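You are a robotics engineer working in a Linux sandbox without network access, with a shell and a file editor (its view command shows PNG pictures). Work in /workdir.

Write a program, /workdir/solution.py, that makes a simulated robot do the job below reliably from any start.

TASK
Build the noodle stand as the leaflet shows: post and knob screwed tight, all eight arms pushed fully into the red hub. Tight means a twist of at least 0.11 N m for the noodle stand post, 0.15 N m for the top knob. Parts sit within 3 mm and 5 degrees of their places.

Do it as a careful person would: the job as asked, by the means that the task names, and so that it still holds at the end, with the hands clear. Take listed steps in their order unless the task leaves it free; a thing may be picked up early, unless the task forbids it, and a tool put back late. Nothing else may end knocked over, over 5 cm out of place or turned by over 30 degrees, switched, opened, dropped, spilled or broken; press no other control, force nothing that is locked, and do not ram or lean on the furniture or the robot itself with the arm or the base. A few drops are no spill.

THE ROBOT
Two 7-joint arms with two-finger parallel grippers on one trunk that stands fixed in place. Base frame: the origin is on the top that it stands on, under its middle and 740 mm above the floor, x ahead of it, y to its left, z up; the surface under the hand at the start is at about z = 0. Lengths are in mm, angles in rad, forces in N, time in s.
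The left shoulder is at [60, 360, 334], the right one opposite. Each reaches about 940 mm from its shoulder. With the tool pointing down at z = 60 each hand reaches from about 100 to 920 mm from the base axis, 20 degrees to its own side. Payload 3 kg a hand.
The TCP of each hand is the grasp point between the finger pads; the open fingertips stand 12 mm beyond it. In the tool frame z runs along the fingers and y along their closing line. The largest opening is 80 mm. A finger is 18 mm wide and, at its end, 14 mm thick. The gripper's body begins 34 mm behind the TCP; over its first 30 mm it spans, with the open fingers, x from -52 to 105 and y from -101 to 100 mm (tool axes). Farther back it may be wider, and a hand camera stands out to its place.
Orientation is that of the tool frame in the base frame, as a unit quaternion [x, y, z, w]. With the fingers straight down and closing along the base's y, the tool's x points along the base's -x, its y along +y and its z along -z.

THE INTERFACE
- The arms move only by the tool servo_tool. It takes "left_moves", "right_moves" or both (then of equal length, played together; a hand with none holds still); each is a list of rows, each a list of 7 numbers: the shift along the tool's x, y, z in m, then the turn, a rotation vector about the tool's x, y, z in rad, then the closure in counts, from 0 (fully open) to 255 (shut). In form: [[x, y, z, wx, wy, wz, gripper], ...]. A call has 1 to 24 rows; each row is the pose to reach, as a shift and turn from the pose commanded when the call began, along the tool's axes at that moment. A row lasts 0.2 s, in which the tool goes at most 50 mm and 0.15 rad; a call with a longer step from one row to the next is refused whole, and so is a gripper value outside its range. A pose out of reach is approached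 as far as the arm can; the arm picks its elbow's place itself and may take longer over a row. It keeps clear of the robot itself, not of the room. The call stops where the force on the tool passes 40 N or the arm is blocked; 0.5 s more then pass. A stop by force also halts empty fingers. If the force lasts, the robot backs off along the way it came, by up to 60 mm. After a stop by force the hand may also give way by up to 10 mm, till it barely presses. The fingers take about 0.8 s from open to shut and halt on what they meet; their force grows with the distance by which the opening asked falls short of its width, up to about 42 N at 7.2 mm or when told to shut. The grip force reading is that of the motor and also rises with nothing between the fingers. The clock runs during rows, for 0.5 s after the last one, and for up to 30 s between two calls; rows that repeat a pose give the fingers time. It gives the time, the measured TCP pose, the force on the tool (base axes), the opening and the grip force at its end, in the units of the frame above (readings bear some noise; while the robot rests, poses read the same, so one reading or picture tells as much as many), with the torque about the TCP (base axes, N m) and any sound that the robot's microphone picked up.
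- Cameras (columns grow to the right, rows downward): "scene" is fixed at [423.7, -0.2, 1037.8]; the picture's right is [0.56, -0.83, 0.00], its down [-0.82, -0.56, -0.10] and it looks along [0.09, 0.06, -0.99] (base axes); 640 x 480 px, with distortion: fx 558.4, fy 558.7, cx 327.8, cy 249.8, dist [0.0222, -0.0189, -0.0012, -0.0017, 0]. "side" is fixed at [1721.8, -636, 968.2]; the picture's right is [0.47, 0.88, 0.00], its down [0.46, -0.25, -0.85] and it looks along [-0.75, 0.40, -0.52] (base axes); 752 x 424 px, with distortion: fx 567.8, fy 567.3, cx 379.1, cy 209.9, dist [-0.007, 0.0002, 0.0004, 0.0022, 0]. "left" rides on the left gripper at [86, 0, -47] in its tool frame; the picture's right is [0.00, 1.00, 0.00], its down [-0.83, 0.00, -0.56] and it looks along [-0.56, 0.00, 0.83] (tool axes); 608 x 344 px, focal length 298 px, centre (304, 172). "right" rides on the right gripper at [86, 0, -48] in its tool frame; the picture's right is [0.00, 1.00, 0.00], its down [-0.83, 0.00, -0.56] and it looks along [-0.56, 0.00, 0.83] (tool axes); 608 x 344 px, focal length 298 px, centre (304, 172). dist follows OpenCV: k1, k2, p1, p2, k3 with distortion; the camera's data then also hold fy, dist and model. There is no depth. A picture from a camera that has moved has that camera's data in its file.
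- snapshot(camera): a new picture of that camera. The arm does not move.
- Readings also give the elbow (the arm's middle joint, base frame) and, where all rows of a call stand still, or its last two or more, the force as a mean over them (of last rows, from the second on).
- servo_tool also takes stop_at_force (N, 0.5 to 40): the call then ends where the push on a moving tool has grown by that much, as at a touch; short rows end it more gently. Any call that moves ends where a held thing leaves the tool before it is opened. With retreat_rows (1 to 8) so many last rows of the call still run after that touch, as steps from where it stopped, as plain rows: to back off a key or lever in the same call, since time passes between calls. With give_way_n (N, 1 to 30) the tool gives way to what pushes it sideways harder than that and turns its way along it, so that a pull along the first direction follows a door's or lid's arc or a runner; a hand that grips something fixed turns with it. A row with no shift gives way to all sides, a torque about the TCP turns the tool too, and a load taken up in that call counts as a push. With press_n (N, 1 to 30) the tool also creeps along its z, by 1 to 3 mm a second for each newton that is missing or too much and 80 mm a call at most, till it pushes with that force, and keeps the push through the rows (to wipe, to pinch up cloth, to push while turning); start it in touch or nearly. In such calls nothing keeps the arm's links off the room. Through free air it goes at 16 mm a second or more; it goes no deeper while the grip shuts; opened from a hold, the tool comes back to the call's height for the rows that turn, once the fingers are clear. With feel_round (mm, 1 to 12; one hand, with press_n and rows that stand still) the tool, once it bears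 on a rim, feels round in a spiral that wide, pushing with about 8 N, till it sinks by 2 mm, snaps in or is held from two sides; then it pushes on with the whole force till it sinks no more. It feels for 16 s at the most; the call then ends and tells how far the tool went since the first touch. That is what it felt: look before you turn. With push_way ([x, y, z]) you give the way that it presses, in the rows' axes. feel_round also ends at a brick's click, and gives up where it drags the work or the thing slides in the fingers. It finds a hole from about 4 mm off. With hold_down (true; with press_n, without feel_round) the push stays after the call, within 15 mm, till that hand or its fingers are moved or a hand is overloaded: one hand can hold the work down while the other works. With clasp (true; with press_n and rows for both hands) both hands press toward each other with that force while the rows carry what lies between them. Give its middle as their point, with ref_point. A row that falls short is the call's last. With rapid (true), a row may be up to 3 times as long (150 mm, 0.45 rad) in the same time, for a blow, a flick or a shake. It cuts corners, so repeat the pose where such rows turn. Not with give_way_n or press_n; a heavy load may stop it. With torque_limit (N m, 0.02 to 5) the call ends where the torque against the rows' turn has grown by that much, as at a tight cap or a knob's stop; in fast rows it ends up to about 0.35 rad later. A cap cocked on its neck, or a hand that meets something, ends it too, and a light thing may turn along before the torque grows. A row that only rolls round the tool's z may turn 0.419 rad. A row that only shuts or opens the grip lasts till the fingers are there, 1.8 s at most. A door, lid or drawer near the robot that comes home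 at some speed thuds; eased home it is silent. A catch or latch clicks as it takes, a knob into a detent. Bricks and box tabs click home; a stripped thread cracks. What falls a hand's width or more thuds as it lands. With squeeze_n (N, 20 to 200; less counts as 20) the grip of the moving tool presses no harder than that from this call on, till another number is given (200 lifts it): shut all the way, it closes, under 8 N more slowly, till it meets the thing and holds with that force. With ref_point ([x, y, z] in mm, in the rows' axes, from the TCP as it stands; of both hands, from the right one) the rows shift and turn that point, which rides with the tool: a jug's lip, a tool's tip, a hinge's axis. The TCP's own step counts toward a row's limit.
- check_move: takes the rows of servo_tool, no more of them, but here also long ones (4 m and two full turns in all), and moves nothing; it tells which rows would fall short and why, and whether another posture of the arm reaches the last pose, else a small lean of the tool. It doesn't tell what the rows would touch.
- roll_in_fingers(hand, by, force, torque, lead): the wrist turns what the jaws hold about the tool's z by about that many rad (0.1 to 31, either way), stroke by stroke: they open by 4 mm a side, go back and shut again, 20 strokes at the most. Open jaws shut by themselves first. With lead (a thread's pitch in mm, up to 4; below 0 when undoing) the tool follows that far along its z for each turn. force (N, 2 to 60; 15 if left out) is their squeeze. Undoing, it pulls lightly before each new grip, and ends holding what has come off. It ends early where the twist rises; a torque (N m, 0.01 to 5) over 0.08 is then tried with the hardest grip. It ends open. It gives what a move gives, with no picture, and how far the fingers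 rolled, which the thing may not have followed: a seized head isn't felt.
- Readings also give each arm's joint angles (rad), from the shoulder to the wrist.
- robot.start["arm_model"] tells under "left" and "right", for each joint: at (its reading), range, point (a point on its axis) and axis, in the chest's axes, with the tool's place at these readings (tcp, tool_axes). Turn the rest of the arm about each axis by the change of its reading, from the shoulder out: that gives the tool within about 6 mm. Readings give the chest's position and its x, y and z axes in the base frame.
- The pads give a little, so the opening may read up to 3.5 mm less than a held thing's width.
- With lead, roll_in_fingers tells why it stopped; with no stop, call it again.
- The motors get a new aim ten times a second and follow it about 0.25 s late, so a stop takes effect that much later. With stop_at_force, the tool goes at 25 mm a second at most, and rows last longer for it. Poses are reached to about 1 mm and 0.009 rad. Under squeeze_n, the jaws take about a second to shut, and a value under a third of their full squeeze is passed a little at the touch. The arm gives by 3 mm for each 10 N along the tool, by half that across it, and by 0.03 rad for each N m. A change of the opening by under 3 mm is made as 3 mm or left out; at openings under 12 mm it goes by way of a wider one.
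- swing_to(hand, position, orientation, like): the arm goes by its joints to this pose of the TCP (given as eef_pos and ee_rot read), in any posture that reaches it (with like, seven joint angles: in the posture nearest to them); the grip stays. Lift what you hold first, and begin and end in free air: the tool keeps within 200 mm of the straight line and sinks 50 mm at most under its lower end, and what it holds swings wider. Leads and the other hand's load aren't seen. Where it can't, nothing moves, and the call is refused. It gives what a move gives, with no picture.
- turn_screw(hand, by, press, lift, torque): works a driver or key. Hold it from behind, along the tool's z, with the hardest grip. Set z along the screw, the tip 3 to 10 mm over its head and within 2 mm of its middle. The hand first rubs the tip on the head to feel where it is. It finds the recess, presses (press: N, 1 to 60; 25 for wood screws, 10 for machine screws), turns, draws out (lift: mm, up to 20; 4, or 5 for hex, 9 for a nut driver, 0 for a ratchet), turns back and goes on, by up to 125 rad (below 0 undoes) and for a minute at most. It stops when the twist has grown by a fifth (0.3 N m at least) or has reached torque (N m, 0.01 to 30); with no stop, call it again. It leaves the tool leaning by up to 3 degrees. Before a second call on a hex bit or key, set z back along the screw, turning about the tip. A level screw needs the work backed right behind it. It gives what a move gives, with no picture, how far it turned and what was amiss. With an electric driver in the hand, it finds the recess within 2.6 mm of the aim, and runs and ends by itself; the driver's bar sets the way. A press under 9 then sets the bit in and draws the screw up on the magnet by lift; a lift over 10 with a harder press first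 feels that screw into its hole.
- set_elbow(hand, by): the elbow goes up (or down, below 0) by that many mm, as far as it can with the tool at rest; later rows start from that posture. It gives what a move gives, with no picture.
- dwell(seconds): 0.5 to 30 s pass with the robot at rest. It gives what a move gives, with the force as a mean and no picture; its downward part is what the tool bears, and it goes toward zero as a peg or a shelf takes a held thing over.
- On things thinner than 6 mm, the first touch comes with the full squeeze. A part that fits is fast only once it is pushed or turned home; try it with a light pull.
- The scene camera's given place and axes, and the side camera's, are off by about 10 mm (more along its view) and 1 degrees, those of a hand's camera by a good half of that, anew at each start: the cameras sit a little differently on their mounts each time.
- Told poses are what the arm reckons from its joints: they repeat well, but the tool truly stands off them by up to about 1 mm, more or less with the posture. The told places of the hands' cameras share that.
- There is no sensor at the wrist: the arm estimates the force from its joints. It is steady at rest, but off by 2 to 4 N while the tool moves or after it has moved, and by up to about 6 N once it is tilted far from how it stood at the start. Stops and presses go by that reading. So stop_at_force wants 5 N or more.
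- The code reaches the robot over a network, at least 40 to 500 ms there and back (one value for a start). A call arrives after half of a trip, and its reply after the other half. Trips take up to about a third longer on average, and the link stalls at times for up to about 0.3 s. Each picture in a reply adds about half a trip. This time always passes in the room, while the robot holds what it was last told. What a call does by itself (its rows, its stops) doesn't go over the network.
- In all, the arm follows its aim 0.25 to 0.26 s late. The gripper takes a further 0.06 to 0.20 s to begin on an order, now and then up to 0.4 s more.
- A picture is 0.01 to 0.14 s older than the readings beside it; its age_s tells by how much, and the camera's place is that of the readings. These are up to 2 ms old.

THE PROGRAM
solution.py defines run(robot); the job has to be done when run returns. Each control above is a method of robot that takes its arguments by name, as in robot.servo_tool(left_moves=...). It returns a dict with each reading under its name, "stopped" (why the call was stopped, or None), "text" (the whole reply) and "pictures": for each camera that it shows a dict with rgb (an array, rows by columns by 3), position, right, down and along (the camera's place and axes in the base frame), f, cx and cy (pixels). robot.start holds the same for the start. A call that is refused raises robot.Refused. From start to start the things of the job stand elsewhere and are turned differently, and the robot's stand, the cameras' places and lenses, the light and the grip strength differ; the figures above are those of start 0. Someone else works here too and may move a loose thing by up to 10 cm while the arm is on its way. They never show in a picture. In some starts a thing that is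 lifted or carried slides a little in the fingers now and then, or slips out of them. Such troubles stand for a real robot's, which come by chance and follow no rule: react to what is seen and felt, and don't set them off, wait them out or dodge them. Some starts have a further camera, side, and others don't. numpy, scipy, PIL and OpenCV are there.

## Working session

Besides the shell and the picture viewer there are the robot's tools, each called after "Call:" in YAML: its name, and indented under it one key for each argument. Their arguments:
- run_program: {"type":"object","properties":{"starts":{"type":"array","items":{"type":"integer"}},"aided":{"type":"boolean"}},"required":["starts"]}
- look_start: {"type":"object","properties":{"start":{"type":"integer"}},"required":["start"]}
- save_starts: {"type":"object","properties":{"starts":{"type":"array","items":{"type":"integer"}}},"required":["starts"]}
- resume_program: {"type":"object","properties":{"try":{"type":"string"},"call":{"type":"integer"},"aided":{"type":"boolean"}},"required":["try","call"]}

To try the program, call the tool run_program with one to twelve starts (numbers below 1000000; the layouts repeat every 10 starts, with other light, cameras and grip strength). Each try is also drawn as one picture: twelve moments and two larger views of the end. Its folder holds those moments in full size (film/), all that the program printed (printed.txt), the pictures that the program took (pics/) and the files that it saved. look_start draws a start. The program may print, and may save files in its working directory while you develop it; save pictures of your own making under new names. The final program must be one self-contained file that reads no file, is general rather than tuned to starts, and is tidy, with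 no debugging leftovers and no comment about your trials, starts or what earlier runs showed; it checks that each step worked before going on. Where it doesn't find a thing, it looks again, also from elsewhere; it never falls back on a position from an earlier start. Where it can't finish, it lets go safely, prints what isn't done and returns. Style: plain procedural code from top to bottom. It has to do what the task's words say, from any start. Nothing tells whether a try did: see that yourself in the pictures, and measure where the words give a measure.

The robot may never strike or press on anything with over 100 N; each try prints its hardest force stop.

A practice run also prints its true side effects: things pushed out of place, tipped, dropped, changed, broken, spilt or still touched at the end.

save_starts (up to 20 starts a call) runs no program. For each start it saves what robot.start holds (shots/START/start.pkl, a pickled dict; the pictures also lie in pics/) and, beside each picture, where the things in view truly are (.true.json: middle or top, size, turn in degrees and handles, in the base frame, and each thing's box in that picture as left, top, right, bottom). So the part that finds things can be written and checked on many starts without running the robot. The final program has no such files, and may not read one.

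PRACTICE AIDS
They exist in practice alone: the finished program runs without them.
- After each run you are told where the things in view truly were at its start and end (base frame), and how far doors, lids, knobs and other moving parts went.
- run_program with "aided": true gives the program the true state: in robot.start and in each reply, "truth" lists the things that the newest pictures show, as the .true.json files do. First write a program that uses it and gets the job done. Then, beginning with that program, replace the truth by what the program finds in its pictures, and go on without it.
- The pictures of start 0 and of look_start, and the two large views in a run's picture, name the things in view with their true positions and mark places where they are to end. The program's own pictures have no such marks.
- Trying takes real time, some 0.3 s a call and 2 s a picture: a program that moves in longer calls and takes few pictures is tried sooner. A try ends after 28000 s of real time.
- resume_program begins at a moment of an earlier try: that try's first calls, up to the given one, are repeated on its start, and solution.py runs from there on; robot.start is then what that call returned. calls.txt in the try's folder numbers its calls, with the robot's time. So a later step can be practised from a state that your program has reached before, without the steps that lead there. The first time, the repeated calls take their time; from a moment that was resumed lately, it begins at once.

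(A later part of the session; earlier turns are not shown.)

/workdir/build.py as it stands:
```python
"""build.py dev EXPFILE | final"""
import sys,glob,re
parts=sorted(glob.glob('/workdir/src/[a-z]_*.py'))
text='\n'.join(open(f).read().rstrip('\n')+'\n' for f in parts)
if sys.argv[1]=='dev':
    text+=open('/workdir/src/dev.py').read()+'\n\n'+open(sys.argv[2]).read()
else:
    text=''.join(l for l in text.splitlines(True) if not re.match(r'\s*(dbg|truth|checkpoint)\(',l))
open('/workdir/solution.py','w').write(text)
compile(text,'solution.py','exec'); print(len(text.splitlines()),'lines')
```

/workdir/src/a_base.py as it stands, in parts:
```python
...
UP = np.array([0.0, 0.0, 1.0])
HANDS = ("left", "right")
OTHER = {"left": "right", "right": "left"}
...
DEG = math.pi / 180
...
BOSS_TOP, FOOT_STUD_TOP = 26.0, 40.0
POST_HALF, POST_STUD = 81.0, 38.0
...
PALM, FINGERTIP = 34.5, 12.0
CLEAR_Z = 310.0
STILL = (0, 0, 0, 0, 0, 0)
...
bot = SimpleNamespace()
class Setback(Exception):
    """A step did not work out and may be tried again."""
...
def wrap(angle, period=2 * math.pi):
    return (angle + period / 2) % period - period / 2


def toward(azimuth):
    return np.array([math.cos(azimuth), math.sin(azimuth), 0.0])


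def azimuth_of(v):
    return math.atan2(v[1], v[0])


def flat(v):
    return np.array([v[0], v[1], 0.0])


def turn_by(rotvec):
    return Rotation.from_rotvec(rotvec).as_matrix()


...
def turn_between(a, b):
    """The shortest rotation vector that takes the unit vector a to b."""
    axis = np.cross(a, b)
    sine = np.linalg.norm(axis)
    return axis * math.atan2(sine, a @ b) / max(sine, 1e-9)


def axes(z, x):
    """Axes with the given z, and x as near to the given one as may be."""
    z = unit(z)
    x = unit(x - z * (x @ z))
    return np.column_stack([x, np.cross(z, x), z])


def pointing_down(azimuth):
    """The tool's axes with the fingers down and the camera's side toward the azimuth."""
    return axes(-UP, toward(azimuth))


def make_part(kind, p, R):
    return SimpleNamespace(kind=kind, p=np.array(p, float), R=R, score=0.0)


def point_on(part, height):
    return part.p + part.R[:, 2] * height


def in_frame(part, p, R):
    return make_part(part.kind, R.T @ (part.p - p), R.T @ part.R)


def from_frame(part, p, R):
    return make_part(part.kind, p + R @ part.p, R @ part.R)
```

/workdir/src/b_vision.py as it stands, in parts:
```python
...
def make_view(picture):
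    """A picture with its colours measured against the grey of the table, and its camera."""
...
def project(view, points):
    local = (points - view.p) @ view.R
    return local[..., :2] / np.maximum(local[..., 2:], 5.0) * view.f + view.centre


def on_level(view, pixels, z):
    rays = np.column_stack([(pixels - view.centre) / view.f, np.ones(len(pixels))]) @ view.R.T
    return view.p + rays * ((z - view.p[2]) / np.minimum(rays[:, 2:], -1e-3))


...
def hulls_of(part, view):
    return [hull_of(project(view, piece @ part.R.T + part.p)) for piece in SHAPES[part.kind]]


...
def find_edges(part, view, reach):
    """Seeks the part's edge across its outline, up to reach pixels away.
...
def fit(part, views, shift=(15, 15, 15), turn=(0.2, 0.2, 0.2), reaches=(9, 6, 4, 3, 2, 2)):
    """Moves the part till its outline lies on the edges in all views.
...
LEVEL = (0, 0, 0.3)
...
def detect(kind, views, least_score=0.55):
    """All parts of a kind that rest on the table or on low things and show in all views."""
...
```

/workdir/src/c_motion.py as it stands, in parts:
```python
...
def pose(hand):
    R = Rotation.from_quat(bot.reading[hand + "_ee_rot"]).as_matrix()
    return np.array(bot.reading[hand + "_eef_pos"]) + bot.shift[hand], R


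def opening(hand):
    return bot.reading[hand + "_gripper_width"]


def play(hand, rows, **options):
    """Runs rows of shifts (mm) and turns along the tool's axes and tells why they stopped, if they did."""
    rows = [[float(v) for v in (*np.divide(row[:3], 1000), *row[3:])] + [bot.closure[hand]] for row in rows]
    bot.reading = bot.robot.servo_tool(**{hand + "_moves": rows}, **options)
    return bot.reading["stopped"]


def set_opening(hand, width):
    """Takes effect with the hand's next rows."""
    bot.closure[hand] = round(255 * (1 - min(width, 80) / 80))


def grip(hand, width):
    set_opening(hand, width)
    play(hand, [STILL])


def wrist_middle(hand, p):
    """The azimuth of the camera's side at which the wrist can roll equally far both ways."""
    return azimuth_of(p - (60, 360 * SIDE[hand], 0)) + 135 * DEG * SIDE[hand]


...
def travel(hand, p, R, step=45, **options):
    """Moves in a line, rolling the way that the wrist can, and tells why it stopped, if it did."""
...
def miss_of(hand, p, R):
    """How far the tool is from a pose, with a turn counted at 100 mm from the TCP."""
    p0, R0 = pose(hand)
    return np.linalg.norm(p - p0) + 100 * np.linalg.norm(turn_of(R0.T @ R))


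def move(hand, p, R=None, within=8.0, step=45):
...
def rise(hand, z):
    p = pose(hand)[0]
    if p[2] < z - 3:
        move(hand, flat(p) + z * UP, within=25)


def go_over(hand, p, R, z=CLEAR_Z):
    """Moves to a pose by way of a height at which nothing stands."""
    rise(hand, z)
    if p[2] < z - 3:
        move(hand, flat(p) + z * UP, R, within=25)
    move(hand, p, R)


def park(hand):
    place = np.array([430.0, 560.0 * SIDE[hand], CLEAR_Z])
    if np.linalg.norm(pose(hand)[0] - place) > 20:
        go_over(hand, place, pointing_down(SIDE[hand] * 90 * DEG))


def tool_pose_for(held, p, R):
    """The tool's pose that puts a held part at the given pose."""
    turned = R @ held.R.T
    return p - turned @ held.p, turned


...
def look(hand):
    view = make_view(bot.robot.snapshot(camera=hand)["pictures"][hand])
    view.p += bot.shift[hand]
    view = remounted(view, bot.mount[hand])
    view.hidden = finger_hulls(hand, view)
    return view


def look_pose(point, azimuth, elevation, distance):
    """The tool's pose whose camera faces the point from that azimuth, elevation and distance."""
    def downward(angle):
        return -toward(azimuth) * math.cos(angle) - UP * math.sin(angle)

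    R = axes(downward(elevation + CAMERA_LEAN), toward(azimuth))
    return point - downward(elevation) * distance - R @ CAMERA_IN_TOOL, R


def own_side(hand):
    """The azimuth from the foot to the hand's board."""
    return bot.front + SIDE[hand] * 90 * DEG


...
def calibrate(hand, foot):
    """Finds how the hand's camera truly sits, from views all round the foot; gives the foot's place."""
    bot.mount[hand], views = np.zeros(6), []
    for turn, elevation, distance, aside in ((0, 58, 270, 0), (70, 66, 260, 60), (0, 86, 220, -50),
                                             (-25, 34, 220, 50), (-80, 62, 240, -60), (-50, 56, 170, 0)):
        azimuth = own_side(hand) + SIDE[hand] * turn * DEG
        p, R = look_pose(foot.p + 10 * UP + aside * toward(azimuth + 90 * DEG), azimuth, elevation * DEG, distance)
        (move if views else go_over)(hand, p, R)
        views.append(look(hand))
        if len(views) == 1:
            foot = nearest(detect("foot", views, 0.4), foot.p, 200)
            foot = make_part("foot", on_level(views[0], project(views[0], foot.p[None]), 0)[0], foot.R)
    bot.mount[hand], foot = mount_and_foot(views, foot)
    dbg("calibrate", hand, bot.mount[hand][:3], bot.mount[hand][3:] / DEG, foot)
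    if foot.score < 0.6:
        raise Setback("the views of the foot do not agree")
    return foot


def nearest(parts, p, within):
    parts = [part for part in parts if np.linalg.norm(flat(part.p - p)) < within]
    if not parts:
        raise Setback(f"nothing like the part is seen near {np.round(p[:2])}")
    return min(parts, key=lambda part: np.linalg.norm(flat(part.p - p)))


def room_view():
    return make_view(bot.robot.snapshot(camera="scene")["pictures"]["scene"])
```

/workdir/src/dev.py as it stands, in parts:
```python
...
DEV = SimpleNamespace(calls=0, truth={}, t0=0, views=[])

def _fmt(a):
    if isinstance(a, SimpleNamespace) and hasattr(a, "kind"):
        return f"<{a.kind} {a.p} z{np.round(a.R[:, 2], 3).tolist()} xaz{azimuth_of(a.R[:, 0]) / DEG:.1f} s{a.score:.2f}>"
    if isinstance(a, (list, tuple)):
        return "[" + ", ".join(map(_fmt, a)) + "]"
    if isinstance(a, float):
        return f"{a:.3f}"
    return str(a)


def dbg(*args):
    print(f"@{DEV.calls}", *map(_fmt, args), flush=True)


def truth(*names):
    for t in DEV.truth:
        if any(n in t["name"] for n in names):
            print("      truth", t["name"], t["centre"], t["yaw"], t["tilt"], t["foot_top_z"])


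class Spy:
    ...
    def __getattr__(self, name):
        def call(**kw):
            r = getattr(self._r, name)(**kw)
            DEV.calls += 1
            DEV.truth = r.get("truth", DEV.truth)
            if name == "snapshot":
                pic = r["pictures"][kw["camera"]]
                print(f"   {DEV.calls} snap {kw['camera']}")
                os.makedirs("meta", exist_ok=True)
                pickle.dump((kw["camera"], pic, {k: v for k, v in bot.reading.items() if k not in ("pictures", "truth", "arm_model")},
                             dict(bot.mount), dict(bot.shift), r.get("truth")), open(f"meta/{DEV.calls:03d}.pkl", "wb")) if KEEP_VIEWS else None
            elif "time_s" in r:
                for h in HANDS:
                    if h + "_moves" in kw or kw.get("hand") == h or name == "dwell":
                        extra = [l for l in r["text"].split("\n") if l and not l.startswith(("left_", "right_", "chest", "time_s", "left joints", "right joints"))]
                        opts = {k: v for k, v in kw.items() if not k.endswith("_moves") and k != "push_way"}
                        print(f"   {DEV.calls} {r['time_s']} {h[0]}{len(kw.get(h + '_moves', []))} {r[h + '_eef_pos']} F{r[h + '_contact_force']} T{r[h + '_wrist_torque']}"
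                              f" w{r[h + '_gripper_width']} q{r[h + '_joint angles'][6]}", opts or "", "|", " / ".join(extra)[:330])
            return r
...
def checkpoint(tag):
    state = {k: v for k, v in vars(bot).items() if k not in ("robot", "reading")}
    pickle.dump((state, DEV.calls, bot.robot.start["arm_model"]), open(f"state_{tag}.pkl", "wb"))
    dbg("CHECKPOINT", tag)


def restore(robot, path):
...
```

View /workdir/runs/008_start0/film.png

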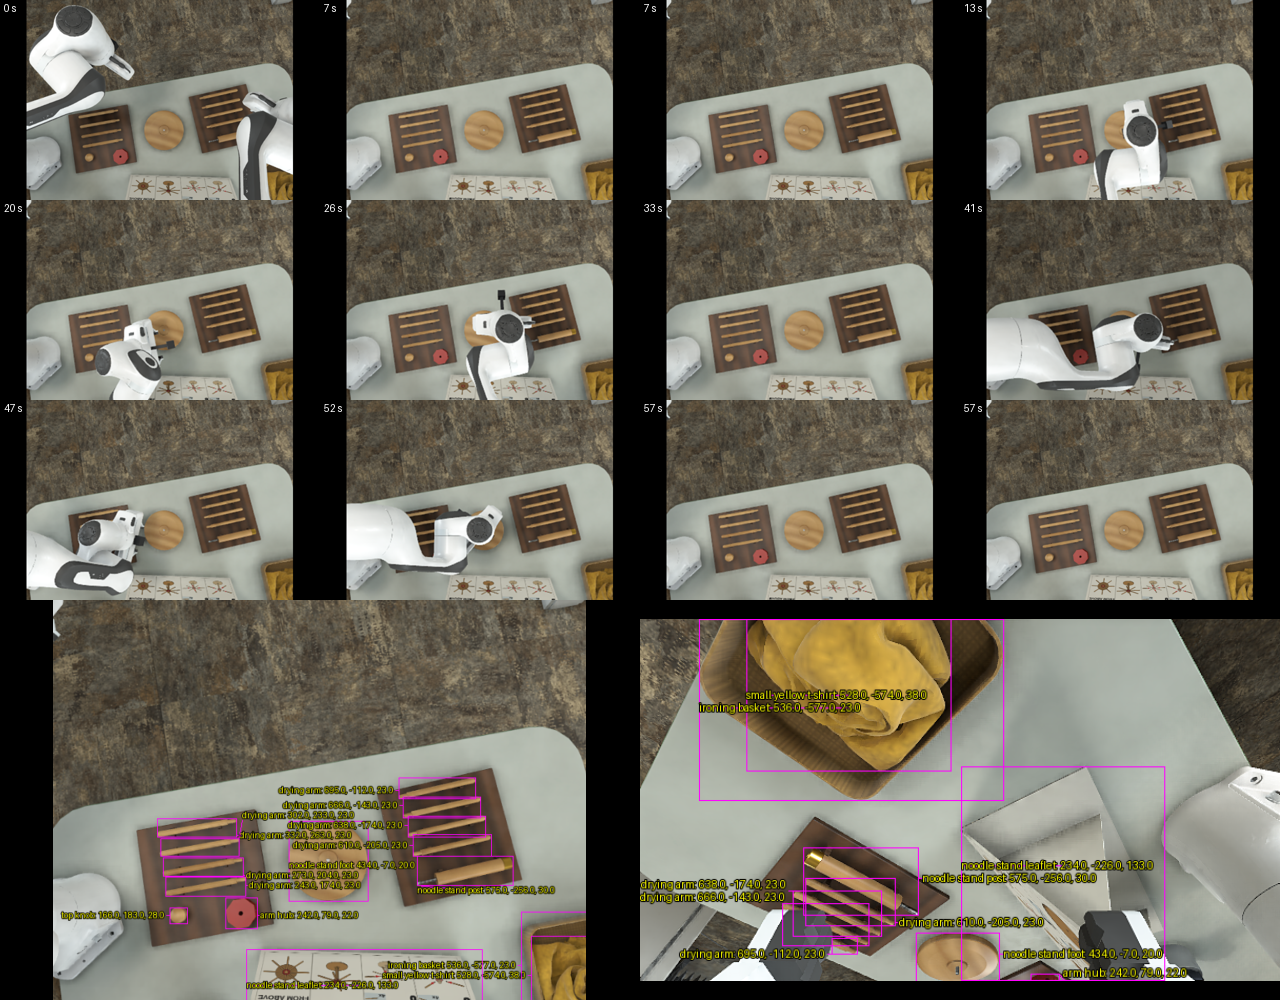

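```bash
cd /workdir && python3 - <<'E'
s=open('src/c_motion.py').read()
s=s.replace('''(0, 86, 220, -50),''','''(0, 76, 230, -50),''')
s=s.replace('''        p, R = look_pose(foot.p + 10 * UP + aside * toward(azimuth + 90 * DEG), azimuth, elevation * DEG, distance)
        (move if views else go_over)(hand, p, R)
        views.append(look(hand))
''','''        p, R = look_pose(foot.p + 10 * UP + aside * toward(azimuth + 90 * DEG), azimuth, elevation * DEG, distance)
        if not views:
            go_over(hand, p, R)
        views.append(look_from(hand, p, R))
''')
s=s.replace('''def look_pose(point''','''def look_from(hand, p, R):
    """A view from the pose, or from as near to it as the arm gets."""
    if miss_of(hand, p, R) > 8 and travel(hand, p, R):
        raise Setback(f"the {hand} hand was stopped: {bot.reading['stopped']}")
    return look(hand)


def look_pose(point''')
open('src/c_motion.py','w').write(s)

s=open('src/dev.py').read()
s=s.replace('''def _fmt(a):''','''LOG = open("log.txt", "w", buffering=1)


def log(*args):
    print(*args, file=LOG)


def _fmt(a):''')
s=s.replace('print(f"@{DEV.calls}", *map(_fmt, args), flush=True)','log(f"@{DEV.calls}", *map(_fmt, args))').replace('print("      truth"','log("      truth"').replace('print(f"   {DEV','log(f"   {DEV')
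open('src/dev.py','w').write(s)
E
cat > src/d_pick.py <<'E'

# ---------------------------------------------------------------- finding and taking parts

def survey():
    """Finds the foot and the way the boards face, and sets both hands' cameras right."""
    for hand in HANDS:
        park(hand)
    view = room_view()
    feet = detect("foot", [view])
    if not feet:
        raise Setback("the foot is not seen")
    arms = detect("arm", [view])
    bot.front = wrap(np.angle(sum(np.exp(2j * azimuth_of(arm.R[:, 2])) for arm in arms)) / 2 + 90 * DEG, math.pi)
    bot.foot = make_part("foot", on_level(view, project(view, feet[0].p[None]), 0)[0], np.eye(3))
    bot.room_shift = -bot.foot.p
    for hand in ("left", "right"):
        bot.shift[hand] = np.zeros(3)
        foot = calibrate(hand, bot.foot)
        agreed = hand == "right" and np.linalg.norm(foot.p - bot.foot.p) < 6
        bot.foot.p = bot.foot.p if agreed else flat(foot.p)
        bot.shift[hand] = bot.foot.p - foot.p
        if hand == "left":
            park(hand)
    bot.room_shift += bot.foot.p
    bot.hints = {}
    note_hints(view)
    dbg("survey", bot.front / DEG, bot.foot, bot.shift, bot.room_shift)


def note_hints(view):
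    """Notes where the room's camera shows things like the parts, those in the open first."""
    for kind in ("post", "hub", "knob", "arm"):
        parts = detect(kind, [view], 0.45)
        for part in parts:
            part.p = on_level(view, project(view, part.p[None]), 24)[0] + bot.room_shift
        bot.hints[kind] = sorted(parts, key=lambda part: (bot.foot.p - part.p) @ toward(bot.front) > 200)


def hand_for(p):
    return "left" if (p - bot.foot.p) @ toward(own_side("left")) > 0 else "right"


def is_lying(part):
    return abs(part.R[2, 2]) < 0.7


def grip_pose(hand, part):
    """The tool's pose that takes the part from above, and the opening for it."""
    axis = part.R[:, 2]
    if part.kind in ("arm", "post"):
        p, width = (point_on(part, -36), 28) if part.kind == "arm" else (part.p.copy(), 46)
        R = axes(axis * axis[2] - UP, -axis)
        p[2] = max(p[2], 13.5 if p[2] < (10.5 if part.kind == "arm" else 17.5) else 22.5)
    elif part.kind == "hub":
        face = azimuth_of(part.R[:, 0])
        p, width, R = part.p + 3 * UP, 76, pointing_down(bot.front + wrap(face - bot.front, 45 * DEG))
    else:
        p, width, R = part.p + 7 * UP, 54, pointing_down(bot.front)
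    return p, R, width


def refit(part, views):
    turn = (0.1, 0.1, 0.1) if is_lying(part) else LEVEL if part.kind == "hub" else (0, 0, 0)
    return fit(part, views, (8, 8, 8), turn, (9, 6, 4, 3, 2, 2))


def confirm(hand, hint):
    """Looks at a place from two sides, from a safe height, and gives the part that is there."""
    views = []
    middle = azimuth_of(hint.p - bot.foot.p) if hint.kind in ("arm", "post") else bot.front
    middle = own_side(hand) + np.clip(wrap(middle - own_side(hand)), -90 * DEG, 90 * DEG)
    for turn in (-35 * DEG, 35 * DEG):
        p, R = look_pose(hint.p, middle + turn, 62 * DEG, 340)
        if not views:
            rise(hand, CLEAR_Z)
        views.append(look_from(hand, p, R))
    parts = detect(hint.kind, views) or detect(hint.kind, views[::-1])
    dbg("confirm", hint, parts)
    return nearest(parts, hint.p, 160), views


def take(hand, part, views):
    """Comes down on a part, checking its place on the way, grips it and gives its pose in the tool's axes."""
    for height in (120, 45):
        p, R, width = grip_pose(hand, part)
        set_opening(hand, width)
        if height > 100:
            move(hand, flat(p) + UP * pose(hand)[0][2], R)
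        move(hand, p + height * UP, R)
        views = views[-2:] + [look(hand)]
        part = refit(part, views)
        dbg("take", height, part)
        truth(part.kind) if part.kind != "arm" else 0
        if part.score < 0.5:
            raise Setback(f"the {part.kind} is no longer where it was")
    p, R, width = grip_pose(hand, part)
    move(hand, p + 24 * UP, R, within=1.2)
    if travel(hand, p, R, stop_at_force=7) and pose(hand)[0][2] > p[2] + 5:
        raise Setback(f"something lies in the way beside the {part.kind}")
    move(hand, pose(hand)[0] + UP if bot.reading["stopped"] else p, R)
    grip(hand, 0)
    check_grip(hand, part.kind)
    held = in_frame(part, *pose(hand))
    held.p[1] -= point_on(held, (0 - held.p) @ held.R[:, 2])[1]
    return held


GRIP_WIDTHS = {"post": (22, 28), "hub": (54, 60), "knob": (18, 34), "arm": (7.5, 13.5)}


def check_grip(hand, kind):
    least, most = GRIP_WIDTHS[kind]
    if not least < opening(hand) < most:
        raise Setback(f"the {hand} hand does not hold the {kind}")


def see_held(hand, held):
    """Measures how a part now lies in the fingers: it may have slid along the pads or tipped between them."""
    check_grip(hand, held.kind)
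    p, R = pose(hand)
    view = look(hand)
    view.p, view.R = R.T @ (view.p - p), R.T @ view.R
    seen = fit(held, [view], (4, 1, 4), (0.02, 0.1, 0.02), (14, 10, 7, 5, 3, 2, 2))
    dbg("held", held, "->", seen)
    if seen.score < 0.4:
        raise Setback(f"the {held.kind} is not seen in the {hand} hand")
    return seen
E
cat > src/e_post.py <<'E'

# ---------------------------------------------------------------- post, hub and knob

def upright(held, R):
    """The axes that a held part takes when the tool is leaned from R just enough to stand it upright."""
    return turn_by(turn_between(R @ held.R[:, 2], UP)) @ R @ held.R


def hand_over_post(giver, held):
    """Stands the post upright in the air and takes it by its top with the other hand."""
    taker = OTHER[giver]
    middle = bot.foot.p + 30 * toward(own_side(giver)) + 190 * UP
    level = axes(toward(own_side(taker)), -UP)
    rise(giver, 150)
    move(giver, *tool_pose_for(held, middle, upright(held, level)))
    held = see_held(giver, held)
    move(giver, *tool_pose_for(held, middle, upright(held, level)))
    post = from_frame(held, *pose(giver))
    R = pointing_down(own_side(taker))
    set_opening(taker, 50)
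    go_over(taker, point_on(post, POST_HALF + POST_STUD + 30), R, 340)
    dbg("post by giver", post)
    post = fit(post, [look(taker)], (3, 3, 3), (0.03, 0.03, 0))
    dbg("post by taker", post)
    truth("post")
    if post.score < 0.4:
        raise Setback("the post is not seen between the hands")
    R = axes(-post.R[:, 2], R[:, 0])
    top = point_on(post, POST_HALF + POST_STUD - PALM)
    move(taker, top + 8 * post.R[:, 2], R, within=0.8)
    travel(taker, top - 4 * post.R[:, 2], R, step=1.5, stop_at_force=5)
    grip(taker, 0)
    check_grip(taker, "post")
    taken = in_frame(post, *pose(taker))
    taken.p[2] = POST_HALF + POST_STUD - PALM
    grip(giver, 60)
    p, R = pose(giver)
    move(giver, p - 90 * R[:, 2])
    park(giver)
    return taken


def turn_about(hand, point, angle, step, **options):
    """Turns the tool clockwise about the vertical through a point and tells why it stopped, if it did."""
    p, R = pose(hand)
    count = math.ceil(abs(angle) / step - 1e-6)
    turns = [-UP * angle * (n + 1) / count for n in range(count)]
    return play(hand, [(*(R.T @ (turn_by(turn) - np.eye(3)) @ (p - point)), *(R.T @ turn)) for turn in turns], **options)
E
cat > exp/common.py <<'E'
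def begin(robot):
    bot.robot, bot.reading = Spy(robot), robot.start
    bot.closure = {h: 0 for h in HANDS}
    bot.shift = {h: np.zeros(3) for h in HANDS}
    bot.mount = {h: np.zeros(6) for h in HANDS}
E
cat > exp/e2.py <<'E'
exec(open('/workdir/exp/common.py').read())
def run(robot):
    begin(robot)
    survey(); checkpoint("survey")
    part, views = confirm("right", bot.hints["post"][0])
    held = take("right", part, views)
    held = hand_over_post("right", held)
    h = "left"
    az = wrist_middle(h, bot.foot.p) + 140*DEG
    R = pointing_down(az)
    held = see_held(h, held); truth("post")
    move(h, *tool_pose_for(held, bot.foot.p + 170*UP, upright(held, R)))
    held = see_held(h, held); truth("post")
    move(h, *tool_pose_for(held, bot.foot.p + (FOOT_STUD_TOP+POST_HALF+4)*UP, upright(held, R)), within=0.8)
    v = look(h); truth("post","foot")
    v.hidden += hulls_of(from_frame(held,*pose(h)), v)
    foot = fit(bot.foot,[v],(5,5,0.5),(0,0,0)); dbg("foot", foot, from_frame(held,*pose(h)))
    bot.foot.p = flat(foot.p)
    move(h, *tool_pose_for(held, bot.foot.p + (FOOT_STUD_TOP+POST_HALF+2)*UP, upright(held, R)), within=0.5)
    dbg(from_frame(held,*pose(h)))
    bot.held = held
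    checkpoint("hover")
    play(h,[STILL]*12,press_n=6); dbg("bottom", point_on(from_frame(held,*pose(h)),-POST_HALF))
    see_held(h,held); truth("post","foot")
E
python3 build.py dev exp/e2.py
```

```text
819 lines
```

Call:
run_program:
  starts: [0,2]
  aided: true

```text
start 0: the program ran to its end; ended at 101 s after 72 calls; force stops 0; side effects: nt post is still touched; picture: runs/009_start0/film.png
truly, at the start (base frame, mm): noodle stand foot middle [434.0, -7.0, 20.0], turned 112.0 degrees; arm hub middle [242.0, 79.0, 22.0], turned 135.0 degrees; drying arm middle [695.0, -112.0, 23.0], turned 48.0 degrees; drying arm middle [666.0, -143.0, 23.0], turned 48.0 degrees; drying arm middle [638.0, -174.0, 23.0], turned 48.0 degrees; drying arm middle [610.0, -205.0, 23.0], turned 48.0 degrees; drying arm middle [332.0, 263.0, 23.0], turned -135.0 degrees; drying arm middle [302.0, 233.0, 23.0], turned -135.0 degrees; drying arm middle [273.0, 204.0, 23.0], turned -135.0 degrees; drying arm middle [243.0, 174.0, 23.0], turned -135.0 degrees; noodle stand post middle [575.0, -256.0, 30.0], turned 48.0 degrees; top knob middle [166.0, 183.0, 28.0], turned -173.0 degrees; left noodle board middle [626.0, -193.0, 13.0], turned 138.0 degrees; right noodle board middle [254.0, 191.0, 11.0], turned 135.0 degrees; small yellow t-shirt middle [528.0, -574.0, 38.0], its own corners (two of the hem, then the upper outer ends) [[519.0, -566.0, 27.0], [523.0, -589.0, 5.0], [585.0, -548.0, 5.0], [499.0, -661.0, 7.0]], the middle of its top edge [566.0, -622.0, 5.0], 18% lying open
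truly, at the end (base frame, mm): noodle stand foot middle [434.0, -7.0, 20.0], turned 112.0 degrees; arm hub middle [242.0, 79.0, 22.0], turned 135.0 degrees; drying arm middle [695.0, -113.0, 23.0], turned 48.0 degrees; drying arm middle [666.0, -144.0, 23.0], turned 48.0 degrees; drying arm middle [638.0, -175.0, 23.0], turned 48.0 degrees; drying arm middle [609.0, -206.0, 23.0], turned 48.0 degrees; drying arm middle [332.0, 263.0, 23.0], turned -135.0 degrees; drying arm middle [302.0, 233.0, 23.0], turned -135.0 degrees; drying arm middle [273.0, 204.0, 23.0], turned -135.0 degrees; drying arm middle [243.0, 174.0, 23.0], turned -135.0 degrees; noodle stand post middle [434.0, -7.0, 130.0], turned -134.0 degrees; top knob middle [166.0, 183.0, 28.0], turned -173.0 degrees; small yellow t-shirt middle [528.0, -574.0, 38.0], its own corners (two of the hem, then the upper outer ends) [[519.0, -566.0, 27.0], [523.0, -589.0, 5.0], [585.0, -548.0, 5.0], [499.0, -661.0, 7.0]], the middle of its top edge [566.0, -622.0, 5.0], 18% lying open; noodle stand leaflet middle [234.0, -226.0, 133.0], turned 123.0 degrees; ironing basket middle [536.0, -577.0, 23.0], turned -135.0 degrees; left noodle board middle [626.0, -193.0, 13.0], turned 138.0 degrees

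start 2: the program ran to its end; ended at 116 s after 76 calls; force stops 0; side effects: nt post is still touched; picture: runs/009_start2/film.png
truly, at the start (base frame, mm): noodle stand foot middle [572.0, -129.0, 20.0], turned 12.0 degrees; arm hub middle [404.0, 126.0, 22.0], turned 178.0 degrees; drying arm middle [627.0, -393.0, 23.0], turned -1.0 degrees; drying arm middle [585.0, -392.0, 23.0], turned -1.0 degrees; drying arm middle [543.0, -391.0, 23.0], turned -1.0 degrees; drying arm middle [501.0, -390.0, 23.0], turned -1.0 degrees; drying arm middle [619.0, 148.0, 23.0], turned -180.0 degrees; drying arm middle [577.0, 148.0, 23.0], turned -180.0 degrees; drying arm middle [535.0, 148.0, 23.0], turned -180.0 degrees; drying arm middle [493.0, 148.0, 23.0], turned -180.0 degrees; noodle stand post middle [440.0, -398.0, 30.0], turned -1.0 degrees; top knob middle [418.0, 270.0, 28.0], turned -94.0 degrees; right noodle board middle [513.0, 152.0, 11.0], turned 90.0 degrees; left noodle board middle [521.0, -395.0, 13.0], turned 89.0 degrees; noodle stand leaflet middle [218.0, -46.0, 133.0], turned 94.0 degrees
truly, at the end (base frame, mm): noodle stand foot middle [572.0, -129.0, 20.0], turned 12.0 degrees; arm hub middle [404.0, 126.0, 22.0], turned 178.0 degrees; drying arm middle [627.0, -393.0, 23.0], turned -1.0 degrees; drying arm middle [585.0, -392.0, 23.0], turned -1.0 degrees; drying arm middle [543.0, -391.0, 23.0], turned -1.0 degrees; drying arm middle [501.0, -390.0, 23.0], turned -1.0 degrees; drying arm middle [619.0, 148.0, 23.0], turned -180.0 degrees; drying arm middle [577.0, 148.0, 23.0], turned -180.0 degrees; drying arm middle [535.0, 148.0, 23.0], turned -180.0 degrees; drying arm middle [493.0, 148.0, 23.0],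 turned -180.0 degrees; noodle stand post middle [571.0, -128.0, 140.0], turned -134.0 degrees; top knob middle [418.0, 270.0, 28.0], turned -94.0 degrees; left noodle board middle [521.0, -395.0, 13.0], turned 89.0 degrees; right noodle board middle [513.0, 152.0, 11.0], turned 90.0 degrees; noodle stand leaflet middle [218.0, -46.0, 133.0], turned 94.0 degrees; small yellow t-shirt middle [167.0, -580.0, 38.0], its own corners (two of the hem, then the upper outer ends) [[166.0, -568.0, 27.0], [153.0, -586.0, 5.0], [226.0, -602.0, 5.0], [85.0, -620.0, 7.0]], the middle of its top edge [160.0, -641.0, 5.0], 18% lying open
```

```bash
cd /workdir && for s in 0 2; do sed -n '/CHECKPOINT survey/,$p' runs/009_start$s/log.txt | grep -vE "snap|^   [0-9]+ .*\| $" | cut -c1-250; tail -12 runs/009_start$s/log.txt | grep -E "^   [0-9]+ [0-9]" | cut -c1-120; echo; done
```

```text
@32 CHECKPOINT survey
@37 confirm <post [ 593.16 -278.59   24.  ] z[-0.734, 0.679, 0.01] xaz-65.0 s0.90> [<post [ 588.8  -268.88   30.64] z[-0.737, 0.676, -0.01] xaz96.5 s0.84>]
@40 take 120 <post [ 589.04 -268.53   30.48] z[-0.738, 0.674, -0.013] xaz173.4 s0.82>
      truth noodle stand post [575.0, -256.0, 30.0] 48.0 90 [16.0, 44.0]
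@42 take 45 <post [ 589.95 -269.18   30.79] z[-0.739, 0.674, -0.0] xaz-132.8 s0.76>
      truth noodle stand post [575.0, -256.0, 30.0] 48.0 90 [16.0, 44.0]
@49 held <post [-0.25  0.    0.01] z[-1.0, 0.002, 0.002] xaz92.4 s0.00> -> <post [-2.45  0.56 -0.45] z[-1.0, 0.004, -0.016] xaz72.3 s0.89>
@52 post by giver <post [455.56 -26.2  189.67] z[0.002, 0.002, 1.0] xaz-47.1 s0.00>
@53 post by taker <post [453.86 -26.1  187.03] z[-0.01, 0.025, 1.0] xaz-47.1 s0.65>
      truth noodle stand post [454.0, -27.0, 207.0] 131.0 1 [107.0, 307.0]
   55 80.0 l8 [454.0, -23.3, 271.0] F[1.0, -1.2, 0.9] T[-0.08, 0.07, 0.06] w50.0 q0.028 {'stop_at_force': 5} | stopped in row 8 (left hand): the force on the tool changed by as much as was asked; the commanded pose now lies on the row's line, as far 
@61 held <post [-0.48 -0.23 84.5 ] z[0.005, 0.001, -1.0] xaz-177.6 s0.00> -> <post [-1.    0.42 86.32] z[0.005, 0.004, -1.0] xaz-177.6 s0.77>
      truth noodle stand post [455.0, -26.0, 205.0] 131.0 1 [105.0, 305.0]
@63 held <post [-1.    0.42 86.32] z[0.005, 0.004, -1.0] xaz-177.6 s0.77> -> <post [-2.22  0.2  86.68] z[0.004, 0.004, -1.0] xaz-177.6 s0.60>
      truth noodle stand post [435.0, -6.0, 191.0] -134.0 0 [91.0, 291.0]
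      truth noodle stand foot [434.0, -7.0, 20.0] 112.0 0 [0.0, 40.0]
      truth noodle stand post [434.0, -6.0, 146.0] -134.0 0 [46.0, 246.0]
@67 foot <foot [434.23  -6.19  -0.15] z[0.0, -0.0, 1.0] xaz-0.0 s0.98> <post [433.76  -5.8  125.37] z[0.003, 0.001, 1.0] xaz48.3 s0.00>
@70 <post [434.78  -6.5  122.89] z[-0.005, -0.002, 1.0] xaz48.3 s0.00>
@70 CHECKPOINT hover
@71 bottom [434.95  -5.81  28.39]
@72 held <post [-2.22  0.2  86.68] z[0.004, 0.004, -1.0] xaz-177.6 s0.60> -> <post [-1.76  0.08 86.41] z[0.001, 0.002, -1.0] xaz-177.6 s0.56>
      truth noodle stand foot [434.0, -7.0, 20.0] 112.0 0 [0.0, 40.0]
      truth noodle stand post [434.0, -7.0, 130.0] -134.0 0 [30.0, 230.0]
   68 96.2 l1 [434.0, -8.1, 209.1] F[2.6, -2.0, 0.6] T[0.05, 0.15, 0.12] w24.9 q1.71  | 
   69 97.0 l1 [433.0, -7.5, 209.5] F[1.4, -0.4, -0.4] T[-0.03, -0.04, 0.11] w24.9 q1.719  | 
   70 97.7 l1 [433.6, -8.5, 209.2] F[0.9, -0.5, 0.3] T[-0.06, -0.06, 0.12] w24.9 q1.721  | 
   71 100.7 l12 [433.4, -8.0, 195.7] F[-0.9, 1.5, 5.3] T[-0.05, 0.01, 0.14] w24.9 q1.737 {'press_n': 6} | 

@33 CHECKPOINT survey
@38 confirm <post [ 433.95 -419.91   24.  ] z[0.035, 0.999, 0.006] xaz-100.3 s0.94> [<post [ 438.97 -415.6    30.57] z[0.026, 1.0, -0.011] xaz122.0 s0.81>]
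@41 take 120 <post [ 439.35 -415.58   29.68] z[0.023, 1.0, -0.008] xaz170.5 s0.72>
      truth noodle stand post [440.0, -398.0, 30.0] -1.0 90 [16.0, 44.0]
@43 take 45 <post [ 439.56 -415.59   29.24] z[0.022, 1.0, -0.0] xaz178.6 s0.63>
      truth noodle stand post [440.0, -398.0, 30.0] -1.0 90 [16.0, 44.0]
@51 held <post [ 0.41  0.   -0.31] z[-1.0, -0.002, -0.006] xaz85.3 s0.00> -> <post [ 0.44 -0.22 -1.05] z[-1.0, -0.003, -0.018] xaz74.4 s0.81>
@54 post by giver <post [ 571.95 -157.45  189.61] z[0.0, 0.001, 1.0] xaz-94.9 s0.00>
@55 post by taker <post [ 571.12 -158.26  185.83] z[-0.002, 0.014, 1.0] xaz-94.9 s0.69>
      truth noodle stand post [571.0, -159.0, 207.0] 83.0 1 [107.0, 307.0]
   59 93.3 l9 [571.1, -157.3, 270.0] F[-0.5, 0.4, 0.7] T[-0.17, -0.07, -0.12] w50.0 q-0.923 {'stop_at_force': 5} | stopped in row 9 (left hand): the force on the tool changed by as much as was asked; the commanded pose now lies on the row's line, as 
@65 held <post [-0.04 -0.02 84.5 ] z[-0.001, 0.003, -1.0] xaz-176.2 s0.00> -> <post [-0.01 -0.44 85.54] z[-0.002, -0.002, -1.0] xaz-176.2 s0.69>
      truth noodle stand post [570.0, -159.0, 205.0] 83.0 1 [105.0, 305.0]
@67 held <post [-0.01 -0.44 85.54] z[-0.002, -0.002, -1.0] xaz-176.2 s0.69> -> <post [ 0.23 -0.66 86.13] z[-0.008, -0.004, -1.0] xaz-176.2 s0.60>
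      truth noodle stand post [572.0, -127.0, 190.0] -134.0 1 [90.0, 290.0]
      truth noodle stand foot [572.0, -129.0, 20.0] 12.0 0 [0.0, 40.0]
      truth noodle stand post [571.0, -127.0, 145.0] -134.0 0 [45.0, 246.0]
@71 foot <foot [ 571.45 -127.5    -0.57] z[0.0, -0.0, 1.0] xaz0.0 s0.96> <post [ 571.87 -127.35  124.84] z[0.0, 0.002, 1.0] xaz47.7 s0.00>
@74 <post [ 571.57 -127.15  123.64] z[0.0, 0.002, 1.0] xaz47.7 s0.00>
@74 CHECKPOINT hover
@75 bottom [ 571.5  -127.8    38.24]
@76 held <post [ 0.23 -0.66 86.13] z[-0.008, -0.004, -1.0] xaz-176.2 s0.60> -> <post [-0.19  0.07 86.14] z[-0.01, -0.009, -1.0] xaz-176.2 s0.56>
      truth noodle stand foot [572.0, -129.0, 20.0] 12.0 0 [0.0, 40.0]
      truth noodle stand post [571.0, -128.0, 140.0] -134.0 0 [40.0, 240.0]
   72 110.9 l1 [570.7, -126.4, 207.6] F[0.7, 1.0, 0.1] T[-0.2, 0.04, -0.04] w25.0 q1.375  | 
   73 111.8 l1 [570.5, -128.0, 208.4] F[1.4, 0.7, 0.0] T[-0.19, 0.14, -0.05] w25.0 q1.382  | 
   74 112.7 l1 [570.5, -126.7, 208.9] F[1.6, 1.9, -1.4] T[-0.39, 0.12, -0.06] w25.0 q1.377  | 
   75 115.8 l12 [570.6, -127.5, 204.5] F[0.3, 2.2, 6.9] T[-0.32, 0.23, -0.01] w25.0 q1.377 {'press_n': 6} | 
```

```bash
cd /workdir && cat > off.py <<'E'
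"""offline helpers: from off import *"""
import glob,pickle,os,sys
os.chdir('/workdir')
for f in sorted(glob.glob('/workdir/src/[a-z]_*.py')): exec(open(f).read())
_cwd=os.getcwd(); os.makedirs('/tmp/offl',exist_ok=True); os.chdir('/tmp/offl'); exec(open('/workdir/src/dev.py').read()); os.chdir(_cwd)
log=print
def load(run,n):
    d=glob.glob(f'runs/{run}*')[0]
    cam,pic,rd,mount,shift,tr=pickle.load(open(f'{d}/meta/{n:03d}.pkl','rb'))
    bot.reading,bot.mount,bot.shift=rd,mount,shift; DEV.truth=tr or []
    bot.robot=SimpleNamespace(snapshot=lambda camera:{'pictures':{camera:pic}})
    v=look(cam) if cam in HANDS else make_view(pic); v.hand=cam; v.raw=pic['rgb']; return v
def in_tool(v):
    p,R=pose(v.hand); return SimpleNamespace(**{**vars(v),'p':R.T@(v.p-p),'R':R.T@v.R})
def draw(v,parts,k=3,crop=None,img=None,reach=2.5):
    im=cv2.resize(np.ascontiguousarray(v.raw[...,::-1]) if img is None else np.clip(img*3+60,0,255).astype(np.uint8)[...,None].repeat(3,2),None,fx=k,fy=k,interpolation=cv2.INTER_CUBIC)
    for part in parts:
        pts,miss,sl,clear,_=find_edges(part,v,reach)
        for q,m,c in zip(project(v,pts),miss,clear):
            col=(0,255,0) if abs(m)<.6 and c>.5 else (0,255,255) if c>.5 else (255,0,0)
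            cv2.circle(im,tuple(np.round((q+.5)*k-.5).astype(int).tolist()),1,col,-1)
    for h in v.hidden: cv2.polylines(im,[np.round((h[1]+.5)*k).astype(np.int32)],True,(255,0,255),1)
    if crop: im=im[crop[1]*k:crop[3]*k,crop[0]*k:crop[2]*k]
    return im
def save(ims,f='v/a.png',cols=None):
    cols=cols or len(ims); H=max(i.shape[0] for i in ims); W=max(i.shape[1] for i in ims)
    ims=[np.pad(i,((0,H-i.shape[0]),(0,W-i.shape[1]),(0,0))) for i in ims]; ims+=[ims[0]*0]*(-len(ims)%cols)
    cv2.imwrite(f,np.vstack([np.hstack(ims[i:i+cols]) for i in range(0,len(ims),cols)]))
E
cat > t2.py <<'E'
from off import *
ims=[]
for n in (65,67,71,76):
    v=in_tool(load('009_start2',n)); h=make_part('post',[0,0,85.5],axes(-UP,toward(0)))
    s=fit(h,[v],(4,1,4),(.02,.1,.02),(14,10,7,5,3,2,2)); dbg(n,s,point_on(s,-81))
    ims.append(draw(v,[s],3,(220,0,390,344)))
save(ims)
E
python3 t2.py; grep calibrate runs/009_start2/log.txt
```

```text
@0 65 <post [-0.15 -0.42 85.65] z[-0.004, -0.002, -1.0] xaz0.0 s0.70> [  0.14  -0.26 166.64]
@0 67 <post [ 0.11 -0.64 86.2 ] z[-0.008, -0.005, -1.0] xaz0.0 s0.60> [  0.79  -0.26 167.2 ]
@0 71 <post [-0.11 -0.23 86.44] z[-0.009, -0.005, -1.0] xaz0.0 s0.56> [  0.65   0.19 167.43]
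@0 76 <post [-0.29  0.13 86.24] z[-0.01, -0.009, -1.0] xaz0.0 s0.56> [  0.53   0.89 167.24]
@18 calibrate left [-2.46 -3.63  2.67] [-0.33 -0.    0.14] <foot [ 572.35 -127.02   -0.87] z[-0.0, -0.0, 1.0] xaz0.0 s0.82>
@33 calibrate right [-1.27  0.17  5.18] [ 0.3  -0.25  0.44] <foot [ 572.4  -128.04   -1.83] z[-0.0, -0.0, 1.0] xaz-0.0 s0.86>
```

View /workdir/v/a.png

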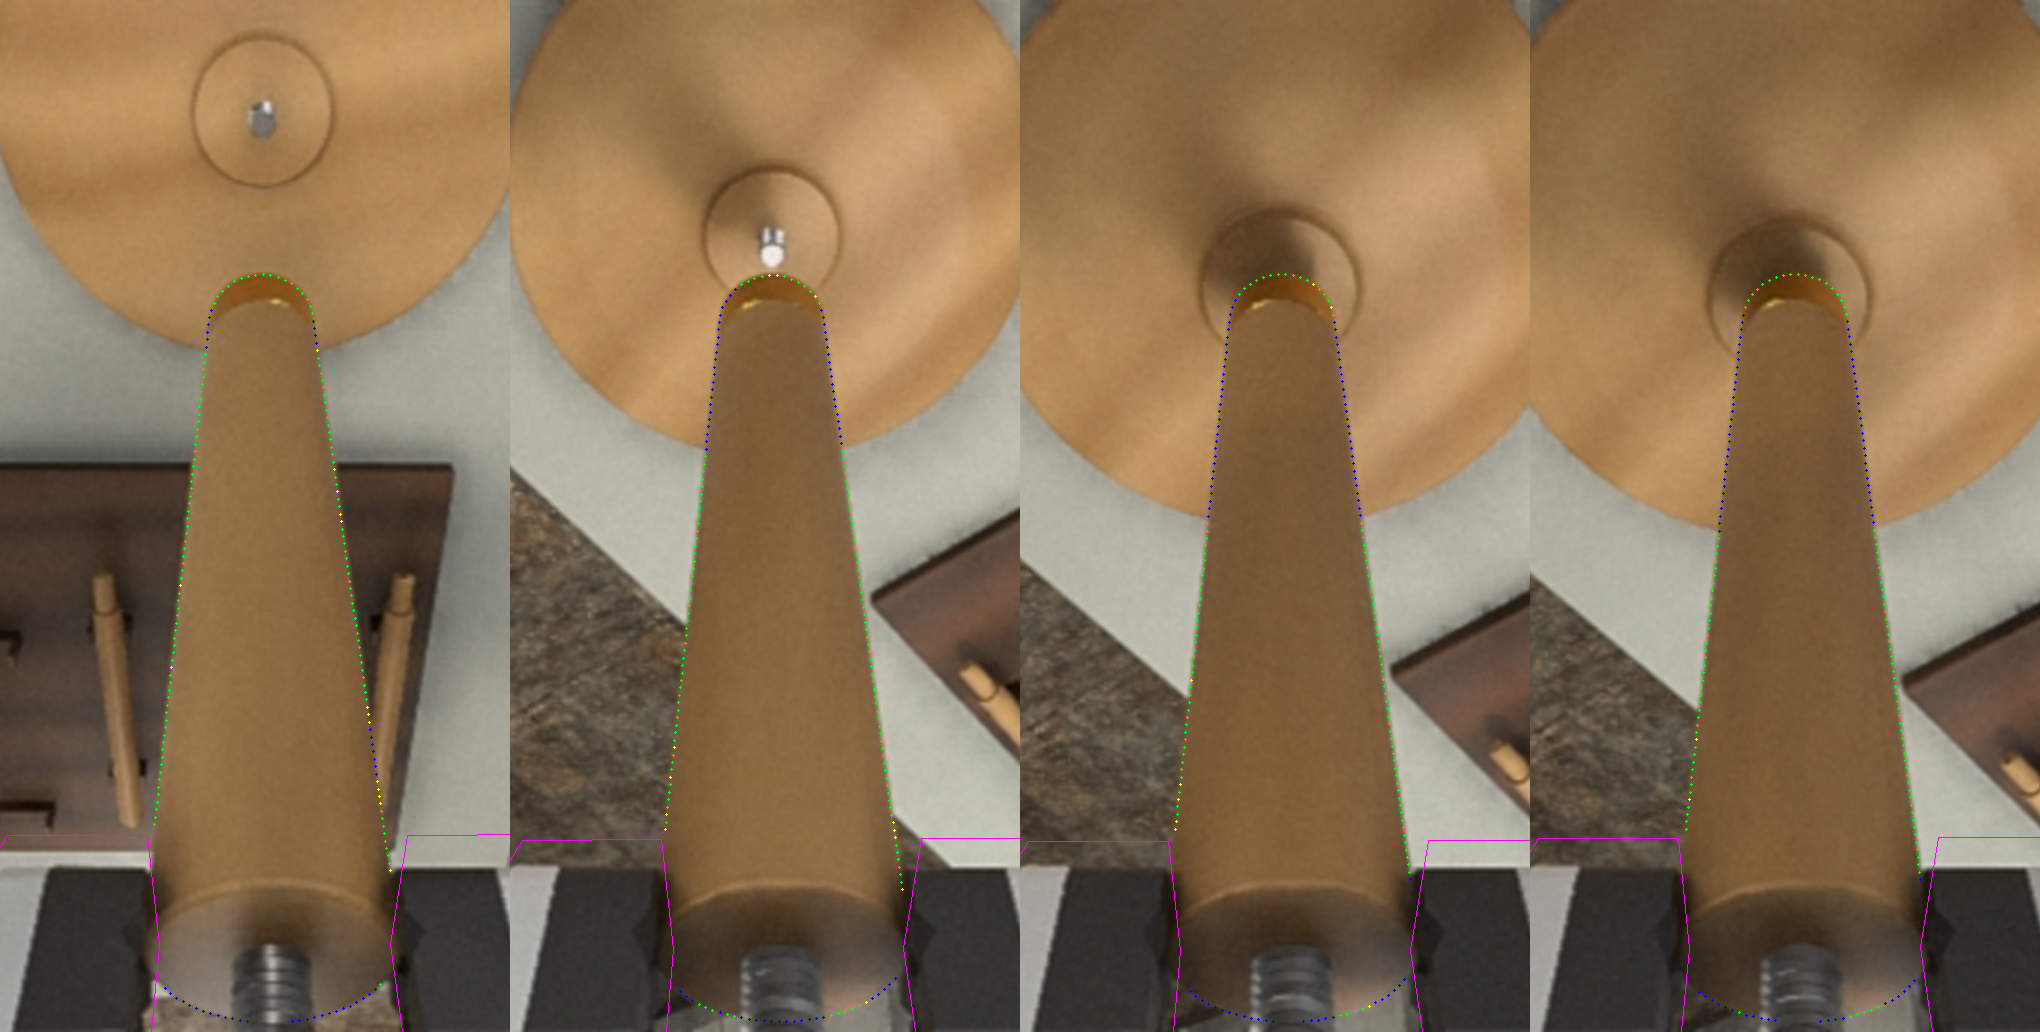

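```bash
cd /workdir && cat > exp/e3.py <<'E'
def run(robot):
    restore(robot, "/workdir/runs/009_start2/state_hover.pkl")
    h="left"; held=bot.held; R0=pose(h)[1]
    rng=np.random.default_rng(1)
    offs=[(0,0)]+[(r*math.cos(a),r*math.sin(a)) for r,n in ((0.8,6),(1.6,10),(2.5,8)) for a in np.arange(n)*2*math.pi/n]
    for o in offs:
        aim=bot.foot.p+R0[:,0]*o[0]+R0[:,1]*o[1]
        p,R=tool_pose_for(held, aim+(FOOT_STUD_TOP+POST_HALF+2)*UP, upright(held,R0))
        move(h,pose(h)[0]*(1,1,0)+(p[2]+1)*UP); move(h,p,R)
        v=look(h); pp,RR=pose(h)
        s=fit(from_frame(held,pp,RR),[v],(1,1,.3),(.02,.02,0),(4,3,2,2)); v.hidden+=hulls_of(s,v)
        foot=fit(bot.foot,[v],(5,5,0.3),(0,0,0))
        a=R0.T@(point_on(from_frame(held,pp,RR),-81)-bot.foot.p); c=R0.T@(point_on(s,-81)-foot.p)
        play(h,[STILL]*9,press_n=6)
        b=point_on(from_frame(held,*pose(h)),-81)
        dbg("PECK",np.round(o,1),"told",a[:2],"seen",c[:2],"foot",R0.T@(foot.p-bot.foot.p),"after",(R0.T@(b-bot.foot.p))[:2],round(b[2],1))
E
python3 build.py dev exp/e3.py
```

```text
811 lines
```

Call:
resume_program:
  try: "009_start2"
  call: 74

```text
start 2: the program ran to its end; ended at 226 s after 100 calls; force stops 0; side effects: nt post is still touched; picture: runs/010_start2/film.png
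truly, at the start (base frame, mm): noodle stand foot middle [572.0, -129.0, 20.0], turned 12.0 degrees; arm hub middle [404.0, 126.0, 22.0], turned 178.0 degrees; drying arm middle [627.0, -393.0, 23.0], turned -1.0 degrees; drying arm middle [585.0, -392.0, 23.0], turned -1.0 degrees; drying arm middle [543.0, -391.0, 23.0], turned -1.0 degrees; drying arm middle [501.0, -390.0, 23.0], turned -1.0 degrees; drying arm middle [619.0, 148.0, 23.0], turned -180.0 degrees; drying arm middle [577.0, 148.0, 23.0], turned -180.0 degrees; drying arm middle [535.0, 148.0, 23.0], turned -180.0 degrees; drying arm middle [493.0, 148.0, 23.0], turned -180.0 degrees; noodle stand post middle [440.0, -398.0, 30.0], turned -1.0 degrees; top knob middle [418.0, 270.0, 28.0], turned -94.0 degrees; right noodle board middle [513.0, 152.0, 11.0], turned 90.0 degrees; left noodle board middle [521.0, -395.0, 13.0], turned 89.0 degrees; noodle stand leaflet middle [218.0, -46.0, 133.0], turned 94.0 degrees
truly, at the end (base frame, mm): noodle stand foot middle [571.0, -125.0, 20.0], turned 11.0 degrees; arm hub middle [404.0, 126.0, 22.0], turned 178.0 degrees; drying arm middle [627.0, -393.0, 23.0], turned -1.0 degrees; drying arm middle [585.0, -392.0, 23.0], turned -1.0 degrees; drying arm middle [543.0, -391.0, 23.0], turned -1.0 degrees; drying arm middle [501.0, -390.0, 23.0], turned -1.0 degrees; drying arm middle [619.0, 148.0, 23.0], turned -180.0 degrees; drying arm middle [577.0, 148.0, 23.0], turned -180.0 degrees; drying arm middle [535.0, 148.0, 23.0], turned -180.0 degrees; drying arm middle [493.0, 148.0, 23.0], turned -180.0 degrees; noodle stand post middle [571.0, -130.0, 140.0], turned -135.0 degrees; top knob middle [418.0, 270.0, 28.0], turned -94.0 degrees; left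 noodle board middle [521.0, -395.0, 13.0], turned 89.0 degrees; right noodle board middle [513.0, 152.0, 11.0], turned 90.0 degrees; noodle stand leaflet middle [218.0, -46.0, 133.0], turned 94.0 degrees; small yellow t-shirt middle [167.0, -580.0, 38.0], its own corners (two of the hem, then the upper outer ends) [[166.0, -568.0, 27.0], [153.0, -586.0, 5.0], [226.0, -602.0, 5.0], [85.0, -620.0, 7.0]], the middle of its top edge [160.0, -641.0, 5.0], 18% lying open
```

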